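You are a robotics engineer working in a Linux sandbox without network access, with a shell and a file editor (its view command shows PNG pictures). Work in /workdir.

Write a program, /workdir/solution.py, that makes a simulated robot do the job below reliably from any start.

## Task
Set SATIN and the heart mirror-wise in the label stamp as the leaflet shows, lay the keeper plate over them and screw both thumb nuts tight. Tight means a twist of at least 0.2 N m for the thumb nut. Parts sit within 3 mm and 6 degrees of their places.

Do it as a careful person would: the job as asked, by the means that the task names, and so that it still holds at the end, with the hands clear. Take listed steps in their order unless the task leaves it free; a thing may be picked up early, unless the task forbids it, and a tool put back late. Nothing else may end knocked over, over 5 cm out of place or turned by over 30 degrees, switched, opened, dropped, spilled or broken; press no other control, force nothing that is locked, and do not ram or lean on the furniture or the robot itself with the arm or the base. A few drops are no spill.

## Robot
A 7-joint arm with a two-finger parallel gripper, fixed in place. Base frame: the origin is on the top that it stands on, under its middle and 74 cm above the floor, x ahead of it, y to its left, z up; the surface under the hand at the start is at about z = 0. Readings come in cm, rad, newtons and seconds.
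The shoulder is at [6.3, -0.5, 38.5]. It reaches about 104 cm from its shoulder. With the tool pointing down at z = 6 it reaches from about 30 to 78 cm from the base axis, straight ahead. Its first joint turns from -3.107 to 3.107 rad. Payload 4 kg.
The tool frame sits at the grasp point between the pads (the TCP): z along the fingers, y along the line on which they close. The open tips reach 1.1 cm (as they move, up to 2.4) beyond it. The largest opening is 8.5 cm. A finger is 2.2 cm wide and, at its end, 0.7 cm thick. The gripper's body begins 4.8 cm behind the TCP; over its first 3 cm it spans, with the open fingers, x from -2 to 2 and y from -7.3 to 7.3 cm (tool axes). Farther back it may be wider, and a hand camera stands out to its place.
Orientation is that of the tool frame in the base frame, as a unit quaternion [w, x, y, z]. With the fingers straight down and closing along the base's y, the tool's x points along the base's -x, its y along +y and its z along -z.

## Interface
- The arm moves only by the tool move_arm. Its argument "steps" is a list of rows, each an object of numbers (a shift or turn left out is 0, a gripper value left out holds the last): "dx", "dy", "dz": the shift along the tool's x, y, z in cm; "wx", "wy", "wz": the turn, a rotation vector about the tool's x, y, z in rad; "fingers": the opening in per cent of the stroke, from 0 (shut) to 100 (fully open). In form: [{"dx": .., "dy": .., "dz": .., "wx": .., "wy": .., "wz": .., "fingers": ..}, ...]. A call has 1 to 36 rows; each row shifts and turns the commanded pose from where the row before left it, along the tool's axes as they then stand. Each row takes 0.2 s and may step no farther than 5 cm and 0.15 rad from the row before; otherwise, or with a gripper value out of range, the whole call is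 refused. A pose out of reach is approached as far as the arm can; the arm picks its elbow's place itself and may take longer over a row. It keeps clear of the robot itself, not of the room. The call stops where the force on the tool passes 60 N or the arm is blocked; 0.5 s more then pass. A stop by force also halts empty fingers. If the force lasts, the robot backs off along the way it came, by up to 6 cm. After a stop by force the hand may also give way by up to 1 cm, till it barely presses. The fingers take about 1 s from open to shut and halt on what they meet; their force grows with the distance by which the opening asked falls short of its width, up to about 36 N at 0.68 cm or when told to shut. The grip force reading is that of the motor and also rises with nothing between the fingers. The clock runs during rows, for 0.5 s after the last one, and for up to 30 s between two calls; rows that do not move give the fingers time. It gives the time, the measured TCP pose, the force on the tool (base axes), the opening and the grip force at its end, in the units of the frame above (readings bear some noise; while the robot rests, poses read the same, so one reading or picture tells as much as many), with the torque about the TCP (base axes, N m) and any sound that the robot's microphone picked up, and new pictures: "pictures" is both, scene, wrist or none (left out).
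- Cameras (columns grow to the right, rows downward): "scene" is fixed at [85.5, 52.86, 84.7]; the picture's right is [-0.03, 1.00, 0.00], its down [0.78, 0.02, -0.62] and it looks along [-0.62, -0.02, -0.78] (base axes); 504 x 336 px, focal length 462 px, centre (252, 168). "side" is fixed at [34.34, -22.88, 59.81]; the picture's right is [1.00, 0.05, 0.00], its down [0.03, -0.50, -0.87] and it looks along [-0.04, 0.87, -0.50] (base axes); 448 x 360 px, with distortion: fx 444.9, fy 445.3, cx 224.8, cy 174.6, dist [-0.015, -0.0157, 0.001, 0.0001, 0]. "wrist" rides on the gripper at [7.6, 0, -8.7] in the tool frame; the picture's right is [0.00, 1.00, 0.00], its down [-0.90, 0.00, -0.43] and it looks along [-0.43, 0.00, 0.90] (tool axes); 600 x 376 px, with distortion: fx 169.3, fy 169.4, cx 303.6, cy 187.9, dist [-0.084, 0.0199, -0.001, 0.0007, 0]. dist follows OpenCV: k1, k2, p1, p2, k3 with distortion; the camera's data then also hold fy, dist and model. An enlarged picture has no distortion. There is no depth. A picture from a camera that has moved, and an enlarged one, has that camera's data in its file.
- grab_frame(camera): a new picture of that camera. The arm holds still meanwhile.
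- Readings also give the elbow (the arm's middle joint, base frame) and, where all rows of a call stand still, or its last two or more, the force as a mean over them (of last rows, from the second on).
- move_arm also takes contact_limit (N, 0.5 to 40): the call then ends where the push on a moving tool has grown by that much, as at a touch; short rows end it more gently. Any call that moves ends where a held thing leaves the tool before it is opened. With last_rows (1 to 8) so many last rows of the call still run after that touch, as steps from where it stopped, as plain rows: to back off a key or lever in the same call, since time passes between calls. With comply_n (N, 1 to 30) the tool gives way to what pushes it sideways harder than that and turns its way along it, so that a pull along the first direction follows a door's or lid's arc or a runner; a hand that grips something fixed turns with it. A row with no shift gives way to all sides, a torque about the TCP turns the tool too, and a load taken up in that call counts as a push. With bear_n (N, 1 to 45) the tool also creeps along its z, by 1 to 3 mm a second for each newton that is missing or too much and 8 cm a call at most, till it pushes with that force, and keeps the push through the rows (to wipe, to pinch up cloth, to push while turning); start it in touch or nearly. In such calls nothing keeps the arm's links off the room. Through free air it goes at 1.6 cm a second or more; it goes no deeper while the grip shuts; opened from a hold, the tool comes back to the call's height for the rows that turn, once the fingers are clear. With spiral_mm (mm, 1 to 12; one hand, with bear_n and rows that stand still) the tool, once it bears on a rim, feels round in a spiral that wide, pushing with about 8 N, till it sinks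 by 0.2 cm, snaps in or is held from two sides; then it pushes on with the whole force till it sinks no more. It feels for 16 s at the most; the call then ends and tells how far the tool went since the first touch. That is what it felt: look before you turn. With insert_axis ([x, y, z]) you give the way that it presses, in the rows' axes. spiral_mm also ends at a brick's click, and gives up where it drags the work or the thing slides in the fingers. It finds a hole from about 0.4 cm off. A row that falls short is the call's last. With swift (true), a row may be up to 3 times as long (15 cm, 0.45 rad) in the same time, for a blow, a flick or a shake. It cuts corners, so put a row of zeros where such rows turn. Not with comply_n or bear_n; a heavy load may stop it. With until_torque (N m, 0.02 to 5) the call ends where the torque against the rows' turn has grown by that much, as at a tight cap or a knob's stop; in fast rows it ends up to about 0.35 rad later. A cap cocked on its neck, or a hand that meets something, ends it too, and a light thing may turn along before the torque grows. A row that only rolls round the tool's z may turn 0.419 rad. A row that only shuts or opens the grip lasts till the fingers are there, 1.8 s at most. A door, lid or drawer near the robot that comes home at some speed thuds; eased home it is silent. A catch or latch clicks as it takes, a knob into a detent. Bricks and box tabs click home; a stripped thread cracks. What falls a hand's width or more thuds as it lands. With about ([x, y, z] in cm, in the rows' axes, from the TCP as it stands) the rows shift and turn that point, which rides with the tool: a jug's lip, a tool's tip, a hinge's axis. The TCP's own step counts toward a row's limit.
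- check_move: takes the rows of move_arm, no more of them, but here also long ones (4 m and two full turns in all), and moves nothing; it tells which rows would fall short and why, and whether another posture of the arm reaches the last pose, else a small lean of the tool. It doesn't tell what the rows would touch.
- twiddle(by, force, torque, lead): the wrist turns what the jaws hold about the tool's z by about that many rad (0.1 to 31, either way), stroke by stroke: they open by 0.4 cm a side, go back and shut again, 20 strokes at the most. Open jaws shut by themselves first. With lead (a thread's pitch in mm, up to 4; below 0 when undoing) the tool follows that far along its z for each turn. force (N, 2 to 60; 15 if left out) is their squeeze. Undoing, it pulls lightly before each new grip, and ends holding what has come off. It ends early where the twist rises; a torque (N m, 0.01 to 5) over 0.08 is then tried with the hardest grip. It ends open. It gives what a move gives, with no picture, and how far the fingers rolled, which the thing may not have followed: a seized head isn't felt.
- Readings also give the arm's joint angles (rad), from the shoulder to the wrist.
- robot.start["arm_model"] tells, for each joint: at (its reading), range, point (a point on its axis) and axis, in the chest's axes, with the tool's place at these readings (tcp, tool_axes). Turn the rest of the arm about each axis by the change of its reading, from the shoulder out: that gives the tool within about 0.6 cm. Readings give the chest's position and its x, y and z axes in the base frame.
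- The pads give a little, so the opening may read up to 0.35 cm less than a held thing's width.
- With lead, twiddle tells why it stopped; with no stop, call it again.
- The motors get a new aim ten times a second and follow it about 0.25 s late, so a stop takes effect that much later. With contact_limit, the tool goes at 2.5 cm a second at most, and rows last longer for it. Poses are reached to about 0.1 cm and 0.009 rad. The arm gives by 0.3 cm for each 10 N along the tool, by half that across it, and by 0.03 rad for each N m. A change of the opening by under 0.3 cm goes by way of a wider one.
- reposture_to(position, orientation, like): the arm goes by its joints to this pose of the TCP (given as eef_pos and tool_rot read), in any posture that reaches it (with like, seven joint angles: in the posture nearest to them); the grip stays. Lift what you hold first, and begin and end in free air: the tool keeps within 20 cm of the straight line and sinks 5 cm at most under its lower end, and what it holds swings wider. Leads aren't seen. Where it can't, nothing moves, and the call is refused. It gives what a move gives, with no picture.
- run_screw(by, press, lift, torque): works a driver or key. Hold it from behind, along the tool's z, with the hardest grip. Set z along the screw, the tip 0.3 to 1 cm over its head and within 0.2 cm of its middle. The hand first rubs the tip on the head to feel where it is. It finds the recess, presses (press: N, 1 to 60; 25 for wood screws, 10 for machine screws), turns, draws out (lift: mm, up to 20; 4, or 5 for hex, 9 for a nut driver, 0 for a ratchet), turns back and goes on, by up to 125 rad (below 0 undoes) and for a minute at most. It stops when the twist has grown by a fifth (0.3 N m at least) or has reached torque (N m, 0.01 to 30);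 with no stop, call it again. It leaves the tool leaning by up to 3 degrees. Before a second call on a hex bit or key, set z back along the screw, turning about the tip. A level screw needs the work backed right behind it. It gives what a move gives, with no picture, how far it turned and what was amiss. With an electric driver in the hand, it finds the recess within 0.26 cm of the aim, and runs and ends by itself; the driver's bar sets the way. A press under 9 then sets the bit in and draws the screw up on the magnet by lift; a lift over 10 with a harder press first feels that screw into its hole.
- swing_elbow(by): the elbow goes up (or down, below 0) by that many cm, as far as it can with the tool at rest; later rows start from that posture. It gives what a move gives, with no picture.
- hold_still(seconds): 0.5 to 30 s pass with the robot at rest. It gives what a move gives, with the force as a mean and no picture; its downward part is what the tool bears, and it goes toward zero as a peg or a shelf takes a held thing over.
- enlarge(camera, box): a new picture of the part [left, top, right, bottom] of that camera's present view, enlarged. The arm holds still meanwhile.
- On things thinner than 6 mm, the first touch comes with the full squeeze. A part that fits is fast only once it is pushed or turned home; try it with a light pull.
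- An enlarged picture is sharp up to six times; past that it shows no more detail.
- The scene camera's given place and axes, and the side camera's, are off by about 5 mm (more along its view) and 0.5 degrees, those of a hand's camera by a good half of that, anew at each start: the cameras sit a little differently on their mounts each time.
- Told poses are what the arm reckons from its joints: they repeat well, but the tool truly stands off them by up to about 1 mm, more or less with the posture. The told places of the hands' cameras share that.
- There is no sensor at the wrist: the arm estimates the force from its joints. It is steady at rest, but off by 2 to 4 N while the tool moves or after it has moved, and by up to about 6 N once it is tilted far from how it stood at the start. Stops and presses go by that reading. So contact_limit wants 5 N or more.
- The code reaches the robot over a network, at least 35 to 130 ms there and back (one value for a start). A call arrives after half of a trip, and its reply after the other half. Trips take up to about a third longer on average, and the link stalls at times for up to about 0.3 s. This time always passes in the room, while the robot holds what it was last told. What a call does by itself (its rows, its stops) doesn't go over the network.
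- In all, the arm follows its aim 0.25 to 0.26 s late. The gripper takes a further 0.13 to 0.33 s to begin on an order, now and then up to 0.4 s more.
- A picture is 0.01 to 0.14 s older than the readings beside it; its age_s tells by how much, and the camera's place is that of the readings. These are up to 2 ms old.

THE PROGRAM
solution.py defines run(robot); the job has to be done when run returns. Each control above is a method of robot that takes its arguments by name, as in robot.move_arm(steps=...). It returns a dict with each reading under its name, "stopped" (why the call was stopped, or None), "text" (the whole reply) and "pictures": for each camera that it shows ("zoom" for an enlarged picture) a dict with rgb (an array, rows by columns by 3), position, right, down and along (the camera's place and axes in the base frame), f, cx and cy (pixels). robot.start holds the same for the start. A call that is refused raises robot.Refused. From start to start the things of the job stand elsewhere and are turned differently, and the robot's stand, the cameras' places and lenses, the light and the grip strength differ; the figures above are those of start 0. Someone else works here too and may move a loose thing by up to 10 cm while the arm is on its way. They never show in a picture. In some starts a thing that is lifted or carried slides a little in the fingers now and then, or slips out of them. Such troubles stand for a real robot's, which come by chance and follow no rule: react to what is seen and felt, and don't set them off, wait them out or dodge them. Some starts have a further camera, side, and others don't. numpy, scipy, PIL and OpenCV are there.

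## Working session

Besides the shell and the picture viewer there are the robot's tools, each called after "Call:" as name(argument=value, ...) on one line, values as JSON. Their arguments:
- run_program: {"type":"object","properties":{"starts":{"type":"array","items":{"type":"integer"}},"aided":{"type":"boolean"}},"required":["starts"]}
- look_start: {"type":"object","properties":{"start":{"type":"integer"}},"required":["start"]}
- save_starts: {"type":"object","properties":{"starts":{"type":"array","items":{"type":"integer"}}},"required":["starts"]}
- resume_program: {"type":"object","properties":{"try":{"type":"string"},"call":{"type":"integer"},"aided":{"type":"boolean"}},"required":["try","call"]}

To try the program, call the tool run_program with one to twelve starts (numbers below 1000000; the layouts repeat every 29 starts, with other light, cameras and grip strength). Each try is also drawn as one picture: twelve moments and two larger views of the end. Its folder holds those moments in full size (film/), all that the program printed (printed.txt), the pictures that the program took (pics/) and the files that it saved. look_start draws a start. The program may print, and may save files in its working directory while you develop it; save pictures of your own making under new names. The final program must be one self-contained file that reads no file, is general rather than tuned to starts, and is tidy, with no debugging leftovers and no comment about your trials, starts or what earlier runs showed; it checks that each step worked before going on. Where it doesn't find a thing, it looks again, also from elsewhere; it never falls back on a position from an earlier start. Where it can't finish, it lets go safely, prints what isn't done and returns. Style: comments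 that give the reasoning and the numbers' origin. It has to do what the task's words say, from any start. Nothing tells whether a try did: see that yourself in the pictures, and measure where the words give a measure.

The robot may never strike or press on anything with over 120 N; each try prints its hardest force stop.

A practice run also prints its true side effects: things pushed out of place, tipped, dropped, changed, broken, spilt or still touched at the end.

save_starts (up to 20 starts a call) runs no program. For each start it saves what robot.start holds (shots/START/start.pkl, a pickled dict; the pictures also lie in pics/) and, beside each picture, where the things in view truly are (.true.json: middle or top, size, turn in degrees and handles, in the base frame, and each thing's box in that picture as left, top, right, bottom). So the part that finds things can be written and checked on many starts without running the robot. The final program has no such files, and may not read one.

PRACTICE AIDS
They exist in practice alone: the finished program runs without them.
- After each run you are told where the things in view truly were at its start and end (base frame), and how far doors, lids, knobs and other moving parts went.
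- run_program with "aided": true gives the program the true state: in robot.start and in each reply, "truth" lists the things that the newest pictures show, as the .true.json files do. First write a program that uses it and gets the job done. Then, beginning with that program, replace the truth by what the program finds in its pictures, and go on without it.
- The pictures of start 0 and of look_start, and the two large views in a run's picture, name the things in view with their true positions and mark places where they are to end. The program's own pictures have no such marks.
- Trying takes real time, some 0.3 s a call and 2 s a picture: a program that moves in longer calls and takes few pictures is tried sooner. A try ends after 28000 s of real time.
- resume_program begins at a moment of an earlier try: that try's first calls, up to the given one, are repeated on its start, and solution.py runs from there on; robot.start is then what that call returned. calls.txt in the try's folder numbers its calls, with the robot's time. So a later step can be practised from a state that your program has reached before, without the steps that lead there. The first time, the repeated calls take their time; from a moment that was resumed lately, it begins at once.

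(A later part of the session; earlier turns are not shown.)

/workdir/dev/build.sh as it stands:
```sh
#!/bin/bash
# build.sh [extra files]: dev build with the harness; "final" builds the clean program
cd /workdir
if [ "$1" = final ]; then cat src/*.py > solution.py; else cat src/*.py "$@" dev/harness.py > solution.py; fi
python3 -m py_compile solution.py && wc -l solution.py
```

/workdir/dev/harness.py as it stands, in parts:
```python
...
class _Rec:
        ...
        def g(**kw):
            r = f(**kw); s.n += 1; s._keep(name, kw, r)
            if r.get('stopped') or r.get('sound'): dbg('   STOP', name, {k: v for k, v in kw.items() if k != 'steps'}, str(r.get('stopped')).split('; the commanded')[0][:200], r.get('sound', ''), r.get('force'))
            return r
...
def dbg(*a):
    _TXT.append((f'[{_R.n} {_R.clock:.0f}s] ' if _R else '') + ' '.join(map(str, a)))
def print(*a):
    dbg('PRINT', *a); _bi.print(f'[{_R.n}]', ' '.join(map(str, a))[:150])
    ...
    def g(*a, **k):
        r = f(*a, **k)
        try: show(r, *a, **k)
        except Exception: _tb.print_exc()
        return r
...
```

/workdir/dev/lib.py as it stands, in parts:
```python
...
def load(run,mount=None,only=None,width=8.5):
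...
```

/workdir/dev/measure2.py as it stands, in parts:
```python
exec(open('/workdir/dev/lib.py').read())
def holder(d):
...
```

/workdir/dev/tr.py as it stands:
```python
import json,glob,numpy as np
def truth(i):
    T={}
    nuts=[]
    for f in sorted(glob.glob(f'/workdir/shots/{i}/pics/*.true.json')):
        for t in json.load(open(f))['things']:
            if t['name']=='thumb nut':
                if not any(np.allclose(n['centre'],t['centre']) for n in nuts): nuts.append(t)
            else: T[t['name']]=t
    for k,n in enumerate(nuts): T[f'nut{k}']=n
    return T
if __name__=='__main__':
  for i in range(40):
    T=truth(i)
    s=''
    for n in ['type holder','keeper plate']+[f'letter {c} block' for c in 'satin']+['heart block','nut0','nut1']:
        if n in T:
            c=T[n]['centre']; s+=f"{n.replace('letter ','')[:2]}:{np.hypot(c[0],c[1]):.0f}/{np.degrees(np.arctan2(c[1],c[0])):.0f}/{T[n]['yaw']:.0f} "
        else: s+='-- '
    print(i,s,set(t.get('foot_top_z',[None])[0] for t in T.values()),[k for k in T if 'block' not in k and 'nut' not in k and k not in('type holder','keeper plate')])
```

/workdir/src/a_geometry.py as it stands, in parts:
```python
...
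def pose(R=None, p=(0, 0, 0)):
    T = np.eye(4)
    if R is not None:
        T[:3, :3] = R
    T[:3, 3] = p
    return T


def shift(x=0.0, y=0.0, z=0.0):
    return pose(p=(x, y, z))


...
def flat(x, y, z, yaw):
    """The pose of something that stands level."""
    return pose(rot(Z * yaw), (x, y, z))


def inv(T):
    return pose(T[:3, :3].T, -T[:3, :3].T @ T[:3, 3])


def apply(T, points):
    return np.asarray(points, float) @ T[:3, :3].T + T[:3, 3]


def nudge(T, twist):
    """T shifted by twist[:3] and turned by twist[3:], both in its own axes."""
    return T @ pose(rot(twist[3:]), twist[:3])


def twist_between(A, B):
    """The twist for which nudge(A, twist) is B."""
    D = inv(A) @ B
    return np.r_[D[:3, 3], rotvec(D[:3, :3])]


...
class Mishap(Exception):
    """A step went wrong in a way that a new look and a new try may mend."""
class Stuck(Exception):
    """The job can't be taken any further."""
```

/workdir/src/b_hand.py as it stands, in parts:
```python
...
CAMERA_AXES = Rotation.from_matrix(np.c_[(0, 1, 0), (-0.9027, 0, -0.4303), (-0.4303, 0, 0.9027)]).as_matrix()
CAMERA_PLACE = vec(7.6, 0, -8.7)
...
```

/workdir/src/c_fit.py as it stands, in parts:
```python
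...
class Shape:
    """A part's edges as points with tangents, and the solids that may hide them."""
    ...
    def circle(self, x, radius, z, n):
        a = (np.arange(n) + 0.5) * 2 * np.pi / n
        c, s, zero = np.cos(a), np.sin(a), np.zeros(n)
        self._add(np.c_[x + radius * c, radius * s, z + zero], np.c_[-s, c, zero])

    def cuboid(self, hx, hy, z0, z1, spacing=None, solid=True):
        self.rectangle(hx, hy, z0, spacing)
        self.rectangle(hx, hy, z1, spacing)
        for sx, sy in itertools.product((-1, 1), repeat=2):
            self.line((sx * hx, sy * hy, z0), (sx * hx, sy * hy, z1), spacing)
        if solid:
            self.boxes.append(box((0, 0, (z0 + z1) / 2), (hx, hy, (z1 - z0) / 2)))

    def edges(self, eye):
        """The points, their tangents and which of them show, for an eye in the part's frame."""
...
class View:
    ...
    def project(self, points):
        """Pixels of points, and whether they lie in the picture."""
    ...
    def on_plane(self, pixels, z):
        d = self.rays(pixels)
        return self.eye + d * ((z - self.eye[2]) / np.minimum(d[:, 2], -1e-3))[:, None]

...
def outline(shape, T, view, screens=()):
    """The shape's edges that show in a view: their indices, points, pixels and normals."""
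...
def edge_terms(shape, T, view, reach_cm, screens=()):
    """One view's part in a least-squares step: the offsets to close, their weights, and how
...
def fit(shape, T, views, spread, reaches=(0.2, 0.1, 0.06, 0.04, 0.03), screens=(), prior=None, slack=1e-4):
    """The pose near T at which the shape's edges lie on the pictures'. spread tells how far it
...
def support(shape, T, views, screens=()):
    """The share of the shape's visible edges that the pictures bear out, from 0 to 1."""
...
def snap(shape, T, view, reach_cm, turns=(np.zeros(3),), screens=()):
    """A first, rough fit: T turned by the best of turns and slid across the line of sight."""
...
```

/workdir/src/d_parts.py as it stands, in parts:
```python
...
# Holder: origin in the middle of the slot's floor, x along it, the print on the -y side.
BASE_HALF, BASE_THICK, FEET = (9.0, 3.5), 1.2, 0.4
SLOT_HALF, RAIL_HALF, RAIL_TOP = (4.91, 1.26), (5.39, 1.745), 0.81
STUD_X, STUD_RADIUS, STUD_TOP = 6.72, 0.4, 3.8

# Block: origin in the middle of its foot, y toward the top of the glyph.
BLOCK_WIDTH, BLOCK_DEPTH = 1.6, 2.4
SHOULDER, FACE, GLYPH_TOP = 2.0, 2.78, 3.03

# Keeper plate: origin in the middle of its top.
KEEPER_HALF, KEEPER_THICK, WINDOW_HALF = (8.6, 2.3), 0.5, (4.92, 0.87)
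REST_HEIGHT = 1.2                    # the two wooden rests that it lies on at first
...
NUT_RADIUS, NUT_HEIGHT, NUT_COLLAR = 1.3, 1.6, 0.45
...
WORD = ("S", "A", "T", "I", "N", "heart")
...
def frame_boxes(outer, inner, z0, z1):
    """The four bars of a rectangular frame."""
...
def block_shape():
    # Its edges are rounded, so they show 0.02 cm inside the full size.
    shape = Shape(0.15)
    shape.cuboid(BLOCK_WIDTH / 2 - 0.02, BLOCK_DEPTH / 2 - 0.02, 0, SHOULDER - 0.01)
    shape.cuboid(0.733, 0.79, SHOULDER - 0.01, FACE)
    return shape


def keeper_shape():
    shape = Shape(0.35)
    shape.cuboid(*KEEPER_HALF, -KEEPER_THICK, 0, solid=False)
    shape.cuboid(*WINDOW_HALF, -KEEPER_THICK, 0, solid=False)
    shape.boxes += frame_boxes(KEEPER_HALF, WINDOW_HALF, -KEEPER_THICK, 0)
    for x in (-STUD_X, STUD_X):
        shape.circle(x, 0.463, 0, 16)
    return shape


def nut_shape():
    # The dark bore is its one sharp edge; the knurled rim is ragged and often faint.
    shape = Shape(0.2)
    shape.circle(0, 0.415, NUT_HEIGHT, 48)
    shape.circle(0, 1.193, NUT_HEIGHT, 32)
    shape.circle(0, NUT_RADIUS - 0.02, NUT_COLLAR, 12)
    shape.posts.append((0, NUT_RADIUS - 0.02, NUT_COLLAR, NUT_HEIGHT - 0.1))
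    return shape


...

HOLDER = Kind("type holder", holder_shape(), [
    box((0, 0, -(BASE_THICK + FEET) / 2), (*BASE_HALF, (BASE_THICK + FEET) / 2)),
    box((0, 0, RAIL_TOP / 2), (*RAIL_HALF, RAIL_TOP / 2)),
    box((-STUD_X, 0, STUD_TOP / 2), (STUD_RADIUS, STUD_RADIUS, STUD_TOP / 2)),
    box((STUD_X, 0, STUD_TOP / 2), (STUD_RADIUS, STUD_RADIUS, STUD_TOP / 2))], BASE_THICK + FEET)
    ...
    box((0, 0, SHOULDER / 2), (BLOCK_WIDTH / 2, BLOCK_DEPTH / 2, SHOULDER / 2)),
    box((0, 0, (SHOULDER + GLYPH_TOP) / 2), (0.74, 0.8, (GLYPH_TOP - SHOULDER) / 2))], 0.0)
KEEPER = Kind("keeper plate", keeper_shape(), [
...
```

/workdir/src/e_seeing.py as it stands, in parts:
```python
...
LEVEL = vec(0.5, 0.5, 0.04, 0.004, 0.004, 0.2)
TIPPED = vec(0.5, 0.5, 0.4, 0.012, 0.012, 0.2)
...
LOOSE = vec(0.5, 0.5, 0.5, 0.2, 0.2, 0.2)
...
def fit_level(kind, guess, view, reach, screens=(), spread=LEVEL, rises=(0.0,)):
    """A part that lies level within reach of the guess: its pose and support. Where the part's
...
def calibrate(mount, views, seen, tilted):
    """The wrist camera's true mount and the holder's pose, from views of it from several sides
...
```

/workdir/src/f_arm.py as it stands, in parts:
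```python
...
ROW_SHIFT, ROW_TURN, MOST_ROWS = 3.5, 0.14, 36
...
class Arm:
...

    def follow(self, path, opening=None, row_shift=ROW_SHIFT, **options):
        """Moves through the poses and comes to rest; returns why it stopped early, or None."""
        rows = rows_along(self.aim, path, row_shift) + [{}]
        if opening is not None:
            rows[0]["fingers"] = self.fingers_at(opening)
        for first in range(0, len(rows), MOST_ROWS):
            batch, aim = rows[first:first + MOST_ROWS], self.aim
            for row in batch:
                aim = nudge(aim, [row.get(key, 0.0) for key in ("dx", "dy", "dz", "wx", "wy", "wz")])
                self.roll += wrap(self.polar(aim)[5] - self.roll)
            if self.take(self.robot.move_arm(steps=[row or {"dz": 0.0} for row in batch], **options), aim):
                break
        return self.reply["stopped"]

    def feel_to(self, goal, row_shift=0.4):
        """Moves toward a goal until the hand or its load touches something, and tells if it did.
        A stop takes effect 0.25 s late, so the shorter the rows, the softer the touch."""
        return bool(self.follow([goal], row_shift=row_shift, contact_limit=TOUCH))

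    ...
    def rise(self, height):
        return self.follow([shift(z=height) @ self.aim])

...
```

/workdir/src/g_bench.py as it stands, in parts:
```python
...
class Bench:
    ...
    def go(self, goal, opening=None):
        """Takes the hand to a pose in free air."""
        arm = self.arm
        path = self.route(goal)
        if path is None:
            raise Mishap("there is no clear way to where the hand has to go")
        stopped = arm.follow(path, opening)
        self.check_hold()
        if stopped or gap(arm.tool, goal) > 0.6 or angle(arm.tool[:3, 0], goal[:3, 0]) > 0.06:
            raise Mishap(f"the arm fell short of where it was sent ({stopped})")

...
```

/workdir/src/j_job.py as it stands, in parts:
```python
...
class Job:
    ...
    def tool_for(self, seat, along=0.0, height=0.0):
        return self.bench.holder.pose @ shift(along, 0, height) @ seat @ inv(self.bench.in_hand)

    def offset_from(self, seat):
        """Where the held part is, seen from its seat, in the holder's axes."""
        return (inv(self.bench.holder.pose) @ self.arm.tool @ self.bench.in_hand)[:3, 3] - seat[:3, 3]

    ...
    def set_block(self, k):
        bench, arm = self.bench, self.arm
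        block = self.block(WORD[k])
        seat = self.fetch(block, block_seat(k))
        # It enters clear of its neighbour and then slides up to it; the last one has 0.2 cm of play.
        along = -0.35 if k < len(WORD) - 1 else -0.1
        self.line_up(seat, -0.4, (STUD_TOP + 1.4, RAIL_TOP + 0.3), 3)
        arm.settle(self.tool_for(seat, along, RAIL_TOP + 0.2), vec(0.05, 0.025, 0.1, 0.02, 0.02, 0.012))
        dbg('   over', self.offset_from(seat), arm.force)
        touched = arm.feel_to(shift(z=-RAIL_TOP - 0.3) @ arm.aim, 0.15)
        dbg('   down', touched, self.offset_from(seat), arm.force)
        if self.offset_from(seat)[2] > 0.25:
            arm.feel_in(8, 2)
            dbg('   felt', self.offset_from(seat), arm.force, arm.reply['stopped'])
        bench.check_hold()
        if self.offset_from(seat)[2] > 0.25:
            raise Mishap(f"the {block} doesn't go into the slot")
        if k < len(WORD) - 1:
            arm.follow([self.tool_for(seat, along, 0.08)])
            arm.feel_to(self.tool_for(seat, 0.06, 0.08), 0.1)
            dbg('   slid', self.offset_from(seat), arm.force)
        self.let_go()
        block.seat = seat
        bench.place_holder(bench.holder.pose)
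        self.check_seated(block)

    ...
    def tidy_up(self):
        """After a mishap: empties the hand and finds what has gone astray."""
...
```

```bash
cd /workdir; f(){ grep -v -e upright -e examine -e spot_ -e print $1 | sed 's/np.float64//; s/array//g; s/the force on the tool changed by as much as was asked/touch/' | cut -c1-200; }; f runs/011_start2/dbg.txt | sed -n 1,75p; echo; f runs/011_start7/dbg.txt | sed -n 1,30p; sed -n 58,74p runs/011_start7/log.txt | cut -c1-250
```

```text
[12 18s]    board [64.   3.   1.2] yaw -136.0 tilt 0.0 -> [64.64  2.76  1.2 ] yaw -135.1 tilt 0.0
[19 42s]    calibrate [-0.289 -0.202 -0.267  0.004  0.002  0.001] [53.6  20.08  2.8 ] yaw -20.2 tilt 0.2
[37 84s] plan S block ((0.03), 3.8, 0.0, 'pick', ([ 0.184, 61.026,  4.64 , -0.   ,  0.   ,  1.316]), 'place', ([ 0.449, 49.144,  6.236, -0.004,  0.001, -0.801]), 'tilt', 0.0)
[39 87s]    confirm S block 0.07 | true letter s block off [ 0.   -0.01  0.02] yaw 87.0 tilt 0
[44 95s]    picked S block 2.41 21.6
[46 100s]    in hand S block [0.88 0.8 ] [-0.018 -0.     0.142  0.002  0.008 -0.002] [-0.079 -0.008  0.262  0.001 -0.022 -0.002]
[47 100s]    sight 0.84 [-0.012  0.003 -0.001  0.001  0.    -0.001]
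[50 104s]    in hand S block [0.88 0.81] [-0.047  0.001  0.059  0.001 -0.001 -0.001] [-0.061  0.     0.079  0.001 -0.002 -0.001]
[51 104s]    sight 0.77 [ 0.014  0.015  0.053 -0.     0.     0.001]
[53 107s]    over [-0.324 -0.006  1.021] [ 0.3 -0.5 -1. ]
[54 109s]    down False [-0.346 -0.024  0.15 ] [-1.1  0.   5.8]
[56 112s]    slid [-0.065 -0.039  0.149] [ 2.9 -1.3  3.3]
[60 115s]    seated S block 0.83 0.81 [-0.1   -0.029  0.18   0.004  0.01   0.005]
[60 115s] plan A block None
[60 115s] plan A block ((0.05), 3.8, 0.0, 'pick', ([ 0.293, 71.279,  3.975, -0.115, -0.131, -0.72 ]), 'place', ([ 0.106, 59.377,  3.973, -0.019, -0.174, -0.106]), 'tilt', 0.0)
[62 118s]    confirm A block 0.12 | true letter a block off [ 0.05 -0.08  0.07] yaw 154.0 tilt 0
[66 124s]    picked A block 2.41 21.7
[68 126s]    in hand A block [0.9  0.85] [ 0.03  -0.009  0.108  0.002  0.004 -0.002] [ 0.019 -0.012  0.136  0.002  0.002 -0.003]
[70 130s]    STOP move_arm {'contact_limit': 9.0} stopped in row 8: touch  [-0.2, 0.9, 2.0]
[74 134s] plan A block ((0.0), 3.8, 0.0, 'pick', ([ 0.104, 60.235,  4.658,  0.   ,  0.   , -0.109]), 'place', ([ 0.425, 50.264,  6.273, -0.005,  0.001, -0.778]), 'tilt', 0.0)
[76 135s]    confirm A block 0.07 | true letter a block off [0.   0.02 0.06] yaw 180.0 tilt 0
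[80 142s]    picked A block 2.41 21.8
[82 144s]    in hand A block [0.88 0.81] [-0.051 -0.007  0.164  0.002 -0.018 -0.001] [-0.082 -0.006  0.203  0.003 -0.014 -0.002]
[83 144s]    sight 0.86 [ 0.027  0.016 -0.054  0.001 -0.    -0.   ]
[86 148s]    in hand A block [0.88 0.82] [-0.032 -0.003  0.019 -0.     0.023  0.   ] [-0.039 -0.003  0.03   0.     0.023  0.   ]
[87 148s]    sight 0.79 [ 0.001 -0.016 -0.002  0.    -0.002 -0.001]
[88 150s]    over [-0.352 -0.005  1.051] [-0.9 -0.3 -0.6]
[89 152s]    down False [-0.299 -0.019  0.242] [-1.3 -0.5  6.8]
[91 155s]    slid [-0.107 -0.025  0.25 ] [ 0.6 -1.2  3.7]
[95 157s]    seated A block 0.83 0.74 [-0.125 -0.022  0.225  0.004  0.019  0.003]
[95 157s] plan T block ((0.04), 3.8, 0.0, 'pick', ([-0.012, 51.398,  4.638, -0.   , -0.   , -1.385]), 'place', ([ 0.403, 51.418,  6.228, -0.003,  0.003, -0.758]), 'tilt', 0.0)
[97 160s]    confirm T block 0.08 | true letter t block off [-0.05 -0.05  0.03] yaw 100.0 tilt 0
[101 167s]    picked T block 2.41 21.5
[103 169s]    in hand T block [0.86 0.78] [-0.01  -0.002  0.096  0.003  0.006 -0.001] [-0.066 -0.012  0.199  0.001 -0.017 -0.001]
[104 169s]    sight 0.81 [ 0.062 -0.047 -0.005  0.002 -0.     0.006]
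[107 174s]    in hand T block [0.85 0.77] [-0.063  0.001  0.073  0.001  0.001 -0.   ] [-0.093  0.     0.121  0.001 -0.002 -0.001]
[108 174s]    sight 0.79 [ 0.005  0.022  0.007 -0.001 -0.    -0.009]
[109 175s]    over [-0.409  0.007  1.077] [-0.4 -0.4 -0.2]
[110 178s]    down False [-0.414 -0.048  0.208] [ 0.1 -0.3  4.5]
[112 180s]    slid [-0.132  0.048  0.205] [ 4.6 -0.4  2.8]
[116 183s]    seated T block 0.81 0.74 [-0.156  0.002  0.217 -0.011  0.018 -0.   ]
[116 183s] plan I block ((0.0), 3.8, 0.0, 'pick', ([ 0.424, 70.884,  4.651, -0.   ,  0.   , -0.15 ]), 'place', ([ 0.383, 52.582,  6.213, -0.002,  0.003, -0.738]), 'tilt', 0.0)
[118 186s]    confirm I block 0.09 | true letter i block off [ 0.01 -0.02  0.06] yaw -164.0 tilt 0
[122 192s]    picked I block 2.41 22.1
[124 194s]    in hand I block [0.87 0.74] [-0.038 -0.004  0.141  0.002  0.004  0.   ] [-0.074 -0.009  0.214  0.001 -0.02   0.   ]
[125 194s]    sight 0.83 [ 0.037  0.032 -0.083  0.    -0.002  0.001]
[128 199s]    in hand I block [0.81 0.74] [-0.04  -0.     0.054  0.    -0.001 -0.   ] [-0.057 -0.002  0.083 -0.    -0.002 -0.   ]
[129 199s]    sight 0.81 [ 0.059 -0.045 -0.008 -0.    -0.001  0.002]
[130 200s]    over [-0.341 -0.016  1.063] [-0.1 -0.7  0.7]
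[131 202s]    STOP move_arm {'contact_limit': 9.0} stopped in row 9: touch  [-1.8, 0.0, 2.4]
[131 202s]    down True [-0.362 -0.025  0.373] [-1.8  0.   2.4]
[132 220s]    felt [-0.392 -0.034  0.366] [-6.3 -3.5  9.8] None
[132 220s] PRINT Trying again: the I block doesn't go into the slot.
[135 223s]    in hand I block [0.89 0.82] [ 0.033 -0.001 -0.016 -0.002 -0.005  0.002] [ 0.048 -0.    -0.041 -0.002 -0.004  0.004]
[137 226s]    STOP move_arm {'contact_limit': 9.0} stopped in row 6: touch  [-0.3, 0.0, 1.7]
[142 231s] plan I block ((0.0), 3.8, 0.0, 'pick', ([ 0.145, 51.358,  4.648,  0.   , -0.001, -0.128]), 'place', ([ 0.384, 52.53 ,  6.118,  0.   ,  0.005, -0.736]), 'tilt', 0.01)
[144 233s]    confirm I block 0.09 | true letter i block off [-0.02 -0.05  0.05] yaw -179.0 tilt 0
[148 239s]    picked I block 2.41 22.3
[150 241s]    in hand I block [0.88 0.81] [ 0.15   0.001 -0.114 -0.003 -0.012 -0.002] [ 0.151  0.001 -0.118 -0.003 -0.013 -0.002]
[151 241s]    sight 0.85 [-0.048  0.03  -0.019 -0.    -0.003 -0.001]
[154 245s]    in hand I block [0.82 0.55] [ 0.021  0.008 -0.005  0.003 -0.016  0.   ] [ 0.34  -0.     0.101  0.    -0.418  0.001]
[155 245s]    sight 0.81 [ 0.033 -0.04   0.024 -0.     0.001  0.001]
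[156 246s]    over [-0.373 -0.011  1.053] [-0.6  0.3  0.1]
[157 249s]    STOP move_arm {'contact_limit': 9.0} stopped in row 9: touch  [-1.0, -0.3, 1.9]
[157 249s]    down True [-0.355 -0.016  0.383] [-1.  -0.3  1.9]
[158 266s]    felt [-0.547 -0.002  0.355] [ 2.2 -1.8  6.5] None
[158 266s] PRINT Trying again: the I block doesn't go into the slot.
[161 269s]    in hand I block [0.87 0.81] [-0.034 -0.007 -0.022 -0.003 -0.004  0.   ] [-0.055 -0.01  -0.057 -0.004 -0.006  0.001]
[163 272s]    STOP move_arm {'contact_limit': 9.0} stopped in row 7: touch  [-0.8, -0.9, 1.2]
[168 277s] plan I block ((0.0), 3.8, 0.0, 'pick', ([ 0.142, 50.791,  4.658,  0.   ,  0.   , -0.127]), 'place', ([ 0.384, 52.552,  6.12 ,  0.002,  0.007, -0.736]), 'tilt', 0.01)
[170 279s]    confirm I block 0.07 | true letter i block off [-0.04  0.02  0.06] yaw -179.0 tilt 0
[174 286s] PRINT Trying again: the I block slipped out of the fingers.
[175 287s]    STOP move_arm {} stopped in row 3: the held thing left the tool  [0.2, -0.5, 1.5]
[182 300s]    any [57.24  7.16  1.92] yaw -90.2 tilt 84.3 0.44
[190 318s]    any [57.17  7.32  2.18] yaw -68.3 tilt 90.5 0.93

[12 17s]    board [53.  43.   1.2] yaw 0.0 tilt 0.0 -> [52.14 43.27  1.2 ] yaw 0.4 tilt 0.0
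[18 37s]    calibrate [-0.04   0.108 -0.056  0.004  0.     0.   ] [45.3 38.   2.8] yaw 79.8 tilt 0.1
[52 112s] plan S block ((0.0), 3.8, 0.0, 'pick', ([ 0.798, 26.805,  4.651, -0.   ,  0.   ,  0.421]), 'place', ([ 0.804, 57.564,  6.247,  0.002, -0.002,  0.589]), 'tilt', 0.0)
[54 114s]    confirm S block 0.13 | true letter s block off [-0.01  0.    0.1 ] yaw 69.0 tilt 0
[59 123s]    picked S block 2.4 23.8
[61 126s]    in hand S block [0.86 0.66] [-0.023 -0.021  0.107  0.006 -0.009  0.004] [-0.037 -0.025  0.105  0.004  0.016  0.002]
[62 126s]    sight 0.79 [-0.066 -0.056 -0.037  0.    -0.001 -0.001]
[65 130s]    in hand S block [0.77 0.66] [-0.024 -0.007  0.048 -0.001 -0.002  0.002] [-0.042 -0.01   0.048 -0.002  0.025  0.001]
[66 130s]    sight 0.8 [-0.081  0.057 -0.053  0.001  0.002  0.001]
[68 133s]    over [-0.322  0.006  1.042] [-0.1 -0.1  0.5]
[69 136s]    down False [-0.278 -0.052  0.351] [-1.6 -1.7  8.5]
[70 153s]    felt [-0.272 -0.031  0.329] [ 0.4 -2.3  8.8] None
[70 153s] PRINT Trying again: the S block doesn't go into the slot.
[72 158s] PRINT Trying again: the arm fell short of where it was sent (None).
[74 162s] PRINT Trying again: the arm fell short of where it was sent (None).
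[76 165s] PRINT Trying again: the arm fell short of where it was sent (None).
[78 168s] PRINT Trying again: the arm fell short of where it was sent (None).
[80 171s] PRINT Trying again: the arm fell short of where it was sent (None).
[82 174s] PRINT Trying again: the arm fell short of where it was sent (None).
[82 174s] PRINT Not done: the arm fell short of where it was sent (None).
[82 174s] END calls 82 pics 32 cpu 30
57 move_arm {'steps': 2} clock=119.7 eef_pos=[24.6, 19.2, 4.7] force=[-0.7, -0.6, 1.5] torque=[0.12, -0.05, 0.11] grip_width=3.81 grasp_force=0.0 stopped=None
58 move_arm {'steps': 1} clock=121.6 eef_pos=[24.6, 19.21, 4.71] force=[-0.5, -0.6, 1.4] torque=[0.15, -0.06, 0.08] grip_width=2.4 grasp_force=23.6 stopped=None
59 move_arm {'steps': 3} clock=122.8 eef_pos=[24.66, 19.17, 9.29] force=[-1.1, 0.2, -2.4] torque=[-0.04, -0.02, 0.03] grip_width=2.4 grasp_force=23.8 stopped=None
60 move_arm {'steps': 12} clock=125.9 eef_pos=[45.88, 41.15, 11.47] force=[-0.2, 0.1, 0.0] torque=[-0.06, 0.0, -0.02] grip_width=2.4 grasp_force=23.8 stopped=None
61 enlarge {'camera': 'wrist', 'box': [242, 169, 365, 246]} clock=None eef_pos=None force=None torque=None grip_width=None grasp_force=None stopped=None
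62 enlarge {'camera': 'wrist', 'box': [168, 122, 438, 291]} clock=None eef_pos=None force=None torque=None grip_width=None grasp_force=None stopped=None
63 move_arm {'steps': 2} clock=127.5 eef_pos=[45.92, 41.03, 11.59] force=[0.1, 0.1, -0.3] torque=[0.08, 0.13, -0.01] grip_width=2.4 grasp_force=23.7 stopped=None
64 move_arm {'steps': 12, 'contact_limit': 9.0} clock=130.5 eef_pos=[45.9, 41.06, 7.22] force=[0.3, -0.3, 1.7] torque=[-0.04, 0.05, 0.11] grip_width=2.4 grasp_force=23.7 stopped=None
65 enlarge {'camera': 'wrist', 'box': [241, 169, 366, 247]} clock=None eef_pos=None force=None torque=None grip_width=None grasp_force=None stopped=None
66 enlarge {'camera': 'wrist', 'box': [154, 124, 453, 312]} clock=None eef_pos=None force=None torque=None grip_width=None grasp_force=None stopped=None
67 move_arm {'steps': 2} clock=132.2 eef_pos=[45.93, 40.97, 7.08] force=[0.2, -0.2, 0.4] torque=[-0.03, 0.04, 0.09] grip_width=2.4 grasp_force=24.1 stopped=None
68 move_arm {'steps': 2} clock=133.2 eef_pos=[45.87, 40.95, 7.02] force=[-0.1, -0.1, 0.5] torque=[-0.05, 0.0, 0.14] grip_width=2.4 grasp_force=24.4 stopped=None
69 move_arm {'steps': 9, 'contact_limit': 9.0} clock=135.7 eef_pos=[45.92, 40.99, 6.33] force=[-1.6, -1.7, 8.5] torque=[-0.15, 0.02, 0.08] grip_width=2.4 grasp_force=23.8 stopped=None
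70 move_arm {'steps': 5, 'bear_n': 8, 'spiral_mm': 2, 'insert_axis': [-0.012540188102821544, 0.002596038940584109, 0.9999179987699817]} clock=152.6 eef_pos=[45.9, 41.01, 6.31] force=[0.4, -2.3, 8.8] torque=[-0.1, 0.19, 0.03] grip_width=2.4 grasp_forc
71 move_arm {'steps': 3} clock=153.8 eef_pos=[45.77, 40.92, 10.75] force=[0.4, 0.8, 0.1] torque=[-0.08, 0.19, 0.05] grip_width=2.4 grasp_force=23.6 stopped=None
72 move_arm {'steps': 18} clock=158.5 eef_pos=[35.54, 22.56, 6.91] force=[-1.7, 0.8, -0.5] torque=[-0.08, -0.14, 0.1] grip_width=2.4 grasp_force=23.4 stopped=None
73 move_arm {'steps': 3} clock=159.8 eef_pos=[35.57, 22.48, 11.9] force=[-0.2, 0.5, -1.6] torque=[-0.12, 0.02, -0.03] grip_width=2.4 grasp_force=24.0 stopped=None
```

```bash
cd /workdir; cat > dev/measure3.py <<'E'
exec(open('/workdir/dev/lib.py').read())
def block(d):
    s=Shape(0.15);s.cuboid(d['kx'],d['ky'],0,d['kz']);s.cuboid(d['hx'],d['hy'],d['kz'],d['hz']);return s
def keeper(d):
    s=Shape(0.35);s.cuboid(d['px'],d['py'],-.5,0,solid=False);s.cuboid(d['wx'],d['wy'],-.5,0,solid=False)
    s.boxes+=frame_boxes((d['px'],d['py']),(d['wx'],d['wy']),-.5,0)
    for k in (-1,1): s.circle(k*d['qx'],d['qr'],0,16)
    return s
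def nut(d):
    s=Shape(0.2);s.circle(0,d['nh'],1.6,48);s.circle(0,d['nt'],1.6,32);s.circle(0,d['nr'],d['nc'],12);s.posts.append((0,d['nr'],d['nc'],1.5));return s
D=dict(kx=.8,ky=1.2,kz=2.0,hx=.745,hy=.8,hz=2.8,px=8.6,py=2.3,wx=4.92,wy=.87,qx=6.72,qr=.465,nt=1.2,nh=.42,nr=1.29,nc=.45)
items=[];mounts={}
for run in [f'009_start{s}' for s in (0,4,5,10,12,13,18,20,23,26)]+['011_start2','011_start7','011_start15','010_start16']:
    st=int(run.split('start')[1]);TT=truth(st);t=TT['type holder'];T=flat(*t['centre'][:2],2.8,np.radians(t['yaw']))
    m0=pose(CAMERA_AXES,CAMERA_PLACE);V=load(run,m0,only=range(13,37));hv=[];seen=[]
    for v in V:
        if v.i>24 or not v.project(apply(T,[(-6,0,0),(6,0,0)]))[1].all() or abs(np.linalg.norm(v.eye-T[:3,3])-21.7)>1.5: continue
        T1,m=fit_level(HOLDER,T,v,1.5,spread=TIPPED,rises=(-.6,-.2,.2,.6))
        if m>0.65: hv.append(v);seen.append(fit(HOLDER.shape,T1,[v],LOOSE,(0.1,0.06,0.05)))
    if len(hv)<2: continue
    mount,_=calibrate(m0,hv,seen,False);mounts[run]=mount;print(run,len(hv),twist_between(m0,mount))
    for v in V:
        v.camera=v.tool@mount;mid=v.on_plane((v.width/2,v.height/2),2.5)[0]
        for name,t in TT.items():
            c=np.array(t['centre'])
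            if np.linalg.norm(c[:2]-mid[:2])>2.5 or t['tilt'] or np.linalg.norm(v.eye-c)>25: continue
            b=block if 'block' in name else nut if 'nut' in name else keeper if 'keeper' in name else None
            if b is None: continue
            T=flat(c[0],c[1],2.9 if b is keeper else 1.2,np.radians(t['yaw']));sh=b(D)
            T1=snap(sh,T,v,.3);T1=fit(sh,T1,[v],LEVEL,(.15,.1,.06,.05),prior=T)
            if support(sh,T1,[v])>.55: items.append([v,T1,b,T])
pickle.dump(mounts,open('/tmp/mounts.pkl','wb'))
print(len(items),[sum(i[2] is b for i in items) for b in (block,keeper,nut)])
keys=list(D);D0=dict(D)
for it,reach in enumerate([.08,.06,.05,.05,.04,.04,.03,.03,.03]):
    n=len(keys);N=n+6*len(items);sig=np.array([.5,.5,.04,.003,.003,.1])
    shp={b:b(D) for b in(block,keeper,nut)};pert={k:{b:b({**D,k:D[k]+1e-4}) for b in shp} for k in keys}
    A=np.diag(1/np.r_[[.05]*n,np.tile(sig,len(items))]**2);g=np.zeros(N);g[:n]=[(D0[k]-D[k])/.05**2 for k in keys]
    for i,(v,T,b,T0) in enumerate(items):
        sh=shp[b];off,w,Jo=edge_terms(sh,T,v,reach);idx,P,u,nn=outline(sh,T,v);J=np.zeros((len(off),N));eye=apply(inv(T),v.eye)
        for j,k in enumerate(keys):
            P2=pert[k][b].edges(eye)[0]
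            if len(P2)==len(sh.edges(eye)[0]): J[:,j]=((v.project(apply(T,P2[idx]))[0]-u)*nn).sum(1)/1e-4
        J[:,n+6*i:n+6*i+6]=Jo;A+=J.T@(J*w[:,None]);g+=J.T@(off*w);g[n+6*i:n+6*i+6]+=twist_between(T,T0)/sig**2
    x=np.linalg.solve(A,g)
    for j,k in enumerate(keys): D[k]+=x[j]
    for i,item in enumerate(items): item[1]=nudge(item[1],x[n+6*i:n+6*i+6])
    print({k:round(float(D[k]),3) for k in keys},[round(np.mean([support(b(D),T,[v]) for v,T,c,_ in items if c is b]),3) for b in shp])
for b in shp: print(b.__name__,np.mean([twist_between(T0,T) for v,T,c,T0 in items if c is b],0),np.std([twist_between(T0,T) for v,T,c,T0 in items if c is b],0))
E
python3 dev/measure3.py 2>&1 | sed 's/np.float64//g'
```

```text
009_start0 3 [-0.34  -0.054 -0.664  0.003  0.006  0.   ]
009_start4 3 [-0.084  0.222 -0.7    0.003 -0.001  0.002]
009_start5 3 [ 0.219  0.047 -0.324  0.001 -0.003 -0.003]
009_start10 3 [ 0.035  0.129 -0.427  0.005 -0.001  0.004]
009_start12 3 [ 0.369  0.003 -0.318 -0.002 -0.005  0.   ]
009_start13 3 [-0.07  -0.287 -0.116 -0.005 -0.001 -0.001]
009_start18 3 [-0.01   0.061  0.432 -0.002 -0.002  0.005]
009_start20 3 [-0.11   0.106  0.151  0.015 -0.001 -0.002]
009_start23 3 [ 0.244 -0.043 -0.087  0.003 -0.001 -0.002]
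009_start26 2 [-0.156 -0.195  0.152  0.007 -0.002 -0.001]
011_start2 3 [-0.289 -0.208 -0.259  0.004  0.002  0.001]
011_start7 3 [-0.037  0.104 -0.049  0.004  0.     0.   ]
011_start15 3 [-0.008  0.04  -0.162  0.005 -0.     0.   ]
010_start16 3 [ 0.015 -0.38  -0.311  0.003 -0.004 -0.002]
102 [71, 15, 16]
{'kx': 0.798, 'ky': 1.199, 'kz': 1.995, 'hx': 0.745, 'hy': 0.803, 'hz': 2.794, 'px': 8.632, 'py': 2.299, 'wx': 4.931, 'wy': 0.872, 'qx': 6.735, 'qr': 0.458, 'nt': 1.201, 'nh': 0.42, 'nr': 1.28, 'nc': 0.47} [(0.85), (0.899), (0.852)]
{'kx': 0.798, 'ky': 1.199, 'kz': 1.993, 'hx': 0.746, 'hy': 0.804, 'hz': 2.789, 'px': 8.642, 'py': 2.298, 'wx': 4.94, 'wy': 0.873, 'qx': 6.739, 'qr': 0.455, 'nt': 1.202, 'nh': 0.42, 'nr': 1.275, 'nc': 0.466} [(0.849), (0.907), (0.857)]
{'kx': 0.798, 'ky': 1.199, 'kz': 1.993, 'hx': 0.746, 'hy': 0.804, 'hz': 2.787, 'px': 8.648, 'py': 2.298, 'wx': 4.949, 'wy': 0.874, 'qx': 6.74, 'qr': 0.453, 'nt': 1.202, 'nh': 0.419, 'nr': 1.274, 'nc': 0.456} [(0.847), (0.91), (0.857)]
{'kx': 0.797, 'ky': 1.199, 'kz': 1.994, 'hx': 0.746, 'hy': 0.805, 'hz': 2.786, 'px': 8.65, 'py': 2.297, 'wx': 4.957, 'wy': 0.874, 'qx': 6.741, 'qr': 0.453, 'nt': 1.202, 'nh': 0.42, 'nr': 1.272, 'nc': 0.456} [(0.846), (0.914), (0.858)]
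{'kx': 0.797, 'ky': 1.2, 'kz': 1.996, 'hx': 0.747, 'hy': 0.805, 'hz': 2.785, 'px': 8.652, 'py': 2.297, 'wx': 4.962, 'wy': 0.874, 'qx': 6.742, 'qr': 0.452, 'nt': 1.201, 'nh': 0.42, 'nr': 1.271, 'nc': 0.456} [(0.846), (0.916), (0.858)]
{'kx': 0.797, 'ky': 1.2, 'kz': 1.998, 'hx': 0.747, 'hy': 0.805, 'hz': 2.784, 'px': 8.653, 'py': 2.297, 'wx': 4.965, 'wy': 0.874, 'qx': 6.742, 'qr': 0.452, 'nt': 1.201, 'nh': 0.42, 'nr': 1.27, 'nc': 0.456} [(0.844), (0.918), (0.858)]
{'kx': 0.796, 'ky': 1.199, 'kz': 2.0, 'hx': 0.747, 'hy': 0.805, 'hz': 2.783, 'px': 8.654, 'py': 2.297, 'wx': 4.968, 'wy': 0.874, 'qx': 6.743, 'qr': 0.452, 'nt': 1.201, 'nh': 0.42, 'nr': 1.269, 'nc': 0.456} [(0.844), (0.919), (0.859)]
{'kx': 0.796, 'ky': 1.199, 'kz': 2.001, 'hx': 0.748, 'hy': 0.805, 'hz': 2.782, 'px': 8.655, 'py': 2.297, 'wx': 4.969, 'wy': 0.874, 'qx': 6.743, 'qr': 0.452, 'nt': 1.201, 'nh': 0.42, 'nr': 1.269, 'nc': 0.457} [(0.843), (0.92), (0.859)]
{'kx': 0.796, 'ky': 1.199, 'kz': 2.002, 'hx': 0.748, 'hy': 0.805, 'hz': 2.781, 'px': 8.655, 'py': 2.297, 'wx': 4.97, 'wy': 0.874, 'qx': 6.743, 'qr': 0.452, 'nt': 1.201, 'nh': 0.42, 'nr': 1.269, 'nc': 0.457} [(0.843), (0.92), (0.859)]
block [ 0.007 -0.002 -0.    -0.     0.     0.   ] [0.069 0.074 0.008 0.    0.    0.007]
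keeper [-0.02   0.018  0.001  0.     0.    -0.001] [0.091 0.045 0.019 0.    0.    0.005]
nut [ 0.007  0.025 -0.     0.     0.    -0.   ] [0.077 0.056 0.006 0.    0.    0.   ]
```

```bash
cd /workdir; cat > dev/sub.py <<'E'
def sub(f,a,b):
    f='/workdir/'+f;s=open(f).read(); assert s.count(a)==1,(f,s.count(a),a); open(f,'w').write(s.replace(a,b))
E
python3 - <<'E'
exec(open('dev/sub.py').read())
sub('src/d_parts.py','(9.0, 3.5), 1.2, 0.4','(9.02, 3.5), 1.2, 0.4')
sub('src/d_parts.py','(4.91, 1.26), (5.39, 1.745), 0.81','(4.92, 1.26), (5.4, 1.75), 0.81')
sub('src/d_parts.py','6.72, 0.4, 3.8','6.735, 0.4, 3.8')
sub('src/d_parts.py','2.0, 2.78, 3.03','2.0, 2.79, 3.04')
sub('src/d_parts.py','(8.6, 2.3), 0.5, (4.92, 0.87)','(8.64, 2.3), 0.5, (4.95, 0.875)')
sub('src/d_parts.py','''    # Its edges are rounded, so they show 0.02 cm inside the full size.
    shape = Shape(0.15)
    shape.cuboid(BLOCK_WIDTH / 2 - 0.02, BLOCK_DEPTH / 2 - 0.02, 0, SHOULDER - 0.01)
    shape.cuboid(0.733, 0.79, SHOULDER - 0.01, FACE)
''','''    shape = Shape(0.15)
    shape.cuboid(BLOCK_WIDTH / 2, BLOCK_DEPTH / 2, 0, SHOULDER)
    shape.cuboid(*HEAD_HALF, SHOULDER, FACE)
''')
sub('src/d_parts.py','BLOCK_WIDTH, BLOCK_DEPTH = 1.6, 2.4','BLOCK_WIDTH, BLOCK_DEPTH, HEAD_HALF = 1.6, 2.4, (0.748, 0.803)')
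sub('src/d_parts.py','(0.74, 0.8, (GLYPH_TOP','(*HEAD_HALF, (GLYPH_TOP')
sub('src/d_parts.py','shape.circle(x, 0.463, 0, 16)','shape.circle(x, 0.453, 0, 16)')
sub('src/d_parts.py','shape.circle(0, 0.415, NUT_HEIGHT, 48)','shape.circle(0, 0.42, NUT_HEIGHT, 48)')
sub('src/d_parts.py','shape.circle(0, 1.193, NUT_HEIGHT, 32)','shape.circle(0, 1.2, NUT_HEIGHT, 32)')
sub('src/f_arm.py','''                break
        return self.reply["stopped"]
''','''                break
        # In free air the tool ends within 0.1 cm of where it is truly aimed. If it is farther from
        # aim, a call that presses or twiddles has moved the commanded pose.
        miss = twist_between(self.aim, self.tool)
        if free and (np.linalg.norm(miss[:3]) > 0.2 or np.linalg.norm(miss[3:]) > 0.015):
            self.aim = self.tool
        return self.reply["stopped"]
''')
sub('src/f_arm.py','def follow(self, path, opening=None, row_shift=ROW_SHIFT, **options):','def follow(self, path, opening=None, row_shift=ROW_SHIFT, free=False, **options):')
sub('src/f_arm.py','return self.follow([shift(z=height) @ self.aim])','return self.follow([shift(z=height) @ self.aim], free=True)')
sub('src/g_bench.py','stopped = arm.follow(path, opening)','stopped = arm.follow(path, opening, free=True)')
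sub('src/j_job.py','''        touched = arm.feel_to(shift(z=-RAIL_TOP - 0.3) @ arm.aim, 0.15)
        dbg('   down', touched, self.offset_from(seat), arm.force)
        if self.offset_from(seat)[2] > 0.25:''','''        touched = arm.feel_to(shift(z=-RAIL_TOP - 0.4) @ arm.aim, 0.15)
        dbg('   down', touched, self.offset_from(seat), arm.force)
        if self.offset_from(seat)[2] > 0.45:''')
sub('src/j_job.py','''        if self.offset_from(seat)[2] > 0.25:
            raise Mishap(f"the {block} doesn't go into the slot")
        if k < len(WORD) - 1:
            arm.follow([self.tool_for(seat, along, 0.08)])
            arm.feel_to(self.tool_for(seat, 0.06, 0.08), 0.1)''','''        floor = self.offset_from(seat)[2]
        if floor > 0.45:
            raise Mishap(f"the {block} doesn't go into the slot")
        if k < len(WORD) - 1:
            arm.follow([self.tool_for(seat, along, floor + 0.08)])
            arm.feel_to(self.tool_for(seat, 0.1, floor + 0.08), 0.1)''')
sub('src/j_job.py','if self.offset_from(seat)[2] > 0.25:\n                arm.feel_in','if self.offset_from(seat)[2] > 0.4:\n                arm.feel_in')
E
cat > dev/x_once.py <<'E'
def _persist(self, step, *arguments):
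    for attempt in range(3):
        try:
            if attempt: self.tidy_up()
            return step(*arguments)
        except Mishap as mishap:
            print(f"Trying again: {mishap}."); trouble = mishap
    raise Stuck(str(trouble))
Job.persist = _persist
E
cat > dev/show.sh <<'E'
#!/bin/bash
# show.sh run [from [to]] : the debug log, shortened
awk -v a=${2:-0} -v b=${3:-99999} '{ if (match($0,/^\[[0-9]+/)) n=substr($0,2,RLENGTH-1)+0; if (n>=a && n<=b) print }' /workdir/runs/$1/dbg.txt | sed 's/np.float64//g; s/array//g; s/the force on the tool changed by as much as was asked/touch/; s/  */ /g' | cut -c1-${W:-210}
E
chmod +x dev/show.sh; dev/build.sh dev/x_once.py
```

```text
2044 solution.py
```

Call:
run_program(starts=[2,7,15], aided=true)

```text
start 2: the program ran to its end; ended at 639 s after 277 calls; force stops 0; side effects: none; picture: runs/012_start2/film.png
truly, at the start (base frame, cm): type holder middle [53.6, 20.1, 3.9], turned 160.0 degrees; letter s block middle [65.9, 10.6, 2.7], turned 87.0 degrees; letter a block middle [74.5, 20.4, 2.7], turned 154.0 degrees; letter t block middle [57.3, -0.1, 2.7], turned 100.0 degrees; letter i block middle [70.0, 29.0, 2.7], turned -164.0 degrees; letter n block middle [43.3, 0.4, 2.7], turned 27.0 degrees; heart block middle [73.9, 39.1, 2.7], turned -67.0 degrees; keeper plate middle [45.6, -6.0, 2.7], turned -135.0 degrees; thumb nut middle [32.5, -6.6, 2.0], turned 23.0 degrees; thumb nut middle [40.8, 9.8, 2.0], turned 167.0 degrees; stamp kit board middle [64.7, 3.2, 1.2], turned -135.0 degrees
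truly, at the end (base frame, cm): type holder middle [53.6, 20.1, 3.9], turned 160.0 degrees; letter s block middle [49.8, 21.5, 4.3], turned -20.0 degrees; letter a block middle [51.3, 21.0, 4.3], turned 160.0 degrees; letter t block middle [52.8, 20.4, 4.3], turned 160.0 degrees; letter i block middle [54.3, 19.9, 4.3], turned 160.0 degrees; letter n block middle [55.8, 19.3, 4.3], turned -20.0 degrees; heart block middle [57.3, 18.7, 4.3], turned 160.0 degrees; keeper plate middle [56.9, 18.9, 5.3], turned 160.0 degrees; thumb nut middle [50.7, 19.4, 7.1], turned 157.0 degrees; thumb nut middle [40.8, 9.8, 2.0], turned 167.0 degrees; stamp kit board middle [64.7, 3.2, 1.2], turned -135.0 degrees; teal scrunchie middle [16.1, -10.1, 1.4], its own corners [[17.0, -7.4, 1.5], [13.2, -9.7, 1.3], [16.1, -12.9, 1.3], [18.8, -9.2, 1.4]], 71% lying open; stamp leaflet middle [77.7, -9.8, 14.5], turned -135.0 degrees; small dish middle [13.1, -13.1, 0.5], turned -135.0 degrees
[203] Trying again: the keeper plate slipped out of the fingers.
[215] Trying again: the keeper plate has moved.
[273] Trying again: the arm fell short of where it was sent (None).
[275] Trying again: the arm fell short of where it was sent (None).
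[277] Trying again: the arm fell short of where it was sent (None).
[277] Not done: the arm fell short of where it was sent (None).

start 7: the program ran to its end; ended at 352 s after 177 calls; force stops 0; side effects: none; picture: runs/012_start7/film.png
truly, at the start (base frame, cm): type holder middle [45.3, 38.0, 3.9], turned 79.0 degrees; letter s block middle [24.8, 19.7, 2.7], turned 69.0 degrees; letter a block middle [46.7, 18.0, 2.7], turned 9.0 degrees; letter t block middle [35.9, 42.9, 2.7], turned -124.0 degrees; letter i block middle [56.7, 29.0, 2.7], turned 178.0 degrees; letter n block middle [19.2, 39.4, 2.7], turned 146.0 degrees; heart block middle [33.9, 33.1, 2.7], turned 32.0 degrees; keeper plate middle [72.1, 36.4, 2.7], turned 0.0 degrees; thumb nut middle [71.4, 28.3, 2.0], turned 141.0 degrees; thumb nut middle [52.7, 16.1, 2.0], turned -138.0 degrees; stamp kit board middle [52.1, 43.2, 1.2], turned 0.0 degrees; stamp leaflet middle [51.9, 61.6, 14.5], turned 0.0 degrees; ribbon reel middle [8.6, 40.0, 1.5], turned 0.0 degrees; red scrunchie middle [8.6, 31.0, 1.4], its own corners [[7.0, 28.7, 1.4], [10.6, 29.0, 1.3], [10.3, 33.4, 1.3], [7.0, 33.3, 1.4]], 71% lying open; order tray middle [4.5, 35.5, 0.6], turned 0.0 degrees
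truly, at the end (base frame, cm): type holder middle [45.3, 38.0, 3.9], turned 79.0 degrees; letter s block middle [46.0, 42.0, 4.3], turned 80.0 degrees; letter a block middle [44.5, 18.7, 2.4], turned -90.0 degrees; letter t block middle [35.9, 42.9, 2.7], turned -124.0 degrees; letter i block middle [56.7, 29.0, 2.7], turned 178.0 degrees; letter n block middle [19.2, 39.4, 2.7], turned 146.0 degrees; heart block middle [33.9, 33.1, 2.7], turned 32.0 degrees; keeper plate middle [72.1, 36.4, 2.7], turned 0.0 degrees; thumb nut middle [71.4, 28.3, 2.0], turned 141.0 degrees; thumb nut middle [52.7, 16.1, 2.0], turned -138.0 degrees; teal scrunchie middle [95.8, 18.5, 1.4], its own corners [[93.3, 17.3, 1.5], [97.5, 16.1, 1.3], [97.8, 20.5, 1.3], [93.2, 19.8, 1.4]], 71% lying open; small dish middle [100.0, 18.5, 0.5], turned 0.0 degrees; brown hair claw middle [104.2, 18.5, 1.9], turned 8.0 degrees; satin scarf middle [106.6, 43.3, 1.9], its own corners [[100.0, 39.2, 0.0], [113.3, 35.5, 0.0], [118.5, 55.9, 0.5], [95.6, 51.1, 0.0]], 33% lying open
[177] Not done: could not find 1 block.

start 15: the program ran to its end; ended at 465 s after 283 calls; force stops 0; side effects: stamp plate is still touched; picture: runs/012_start15/film.png
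truly, at the start (base frame, cm): type holder middle [60.5, 2.3, 3.9], turned 129.0 degrees; letter s block middle [56.9, 23.5, 2.7], turned -16.0 degrees; letter a block middle [63.4, 38.0, 2.7], turned 54.0 degrees; letter t block middle [48.2, 24.8, 2.7], turned 165.0 degrees; letter i block middle [81.9, 15.5, 2.7], turned -1.0 degrees; letter n block middle [57.7, -5.0, 2.7], turned 167.0 degrees; heart block middle [60.2, 28.7, 2.7], turned 100.0 degrees; keeper plate middle [46.7, -6.1, 2.7], turned -135.0 degrees; thumb nut middle [73.1, 8.1, 2.0], turned 13.0 degrees; thumb nut middle [30.4, -8.8, 2.0], turned -62.0 degrees
truly, at the end (base frame, cm): type holder middle [60.5, 2.3, 3.9], turned 129.0 degrees; letter s block middle [57.9, 5.4, 4.3], turned -51.0 degrees; letter a block middle [59.0, 4.2, 4.3], turned 129.0 degrees; letter t block middle [60.0, 3.0, 4.3], turned 129.0 degrees; letter i block middle [61.0, 1.7, 4.3], turned -51.0 degrees; letter n block middle [62.0, 0.5, 4.3], turned 129.0 degrees; heart block middle [63.1, -0.8, 4.3], turned 129.0 degrees; keeper plate middle [60.5, 2.3, 9.2], turned -51.0 degrees; thumb nut middle [73.1, 8.1, 2.0], turned 13.0 degrees; thumb nut middle [30.4, -8.8, 2.0], turned -62.0 degrees; stamp kit board middle [65.8, 3.1, 1.2], turned -135.0 degrees; stamp leaflet middle [78.8, -10.0, 14.5], turned -135.0 degrees
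[233] Trying again: the holder is no longer where it was.
[259] Trying again: the holder is no longer where it was.
[283] Trying again: the holder is no longer where it was.
[283] Not done: the holder is no longer where it was.
```

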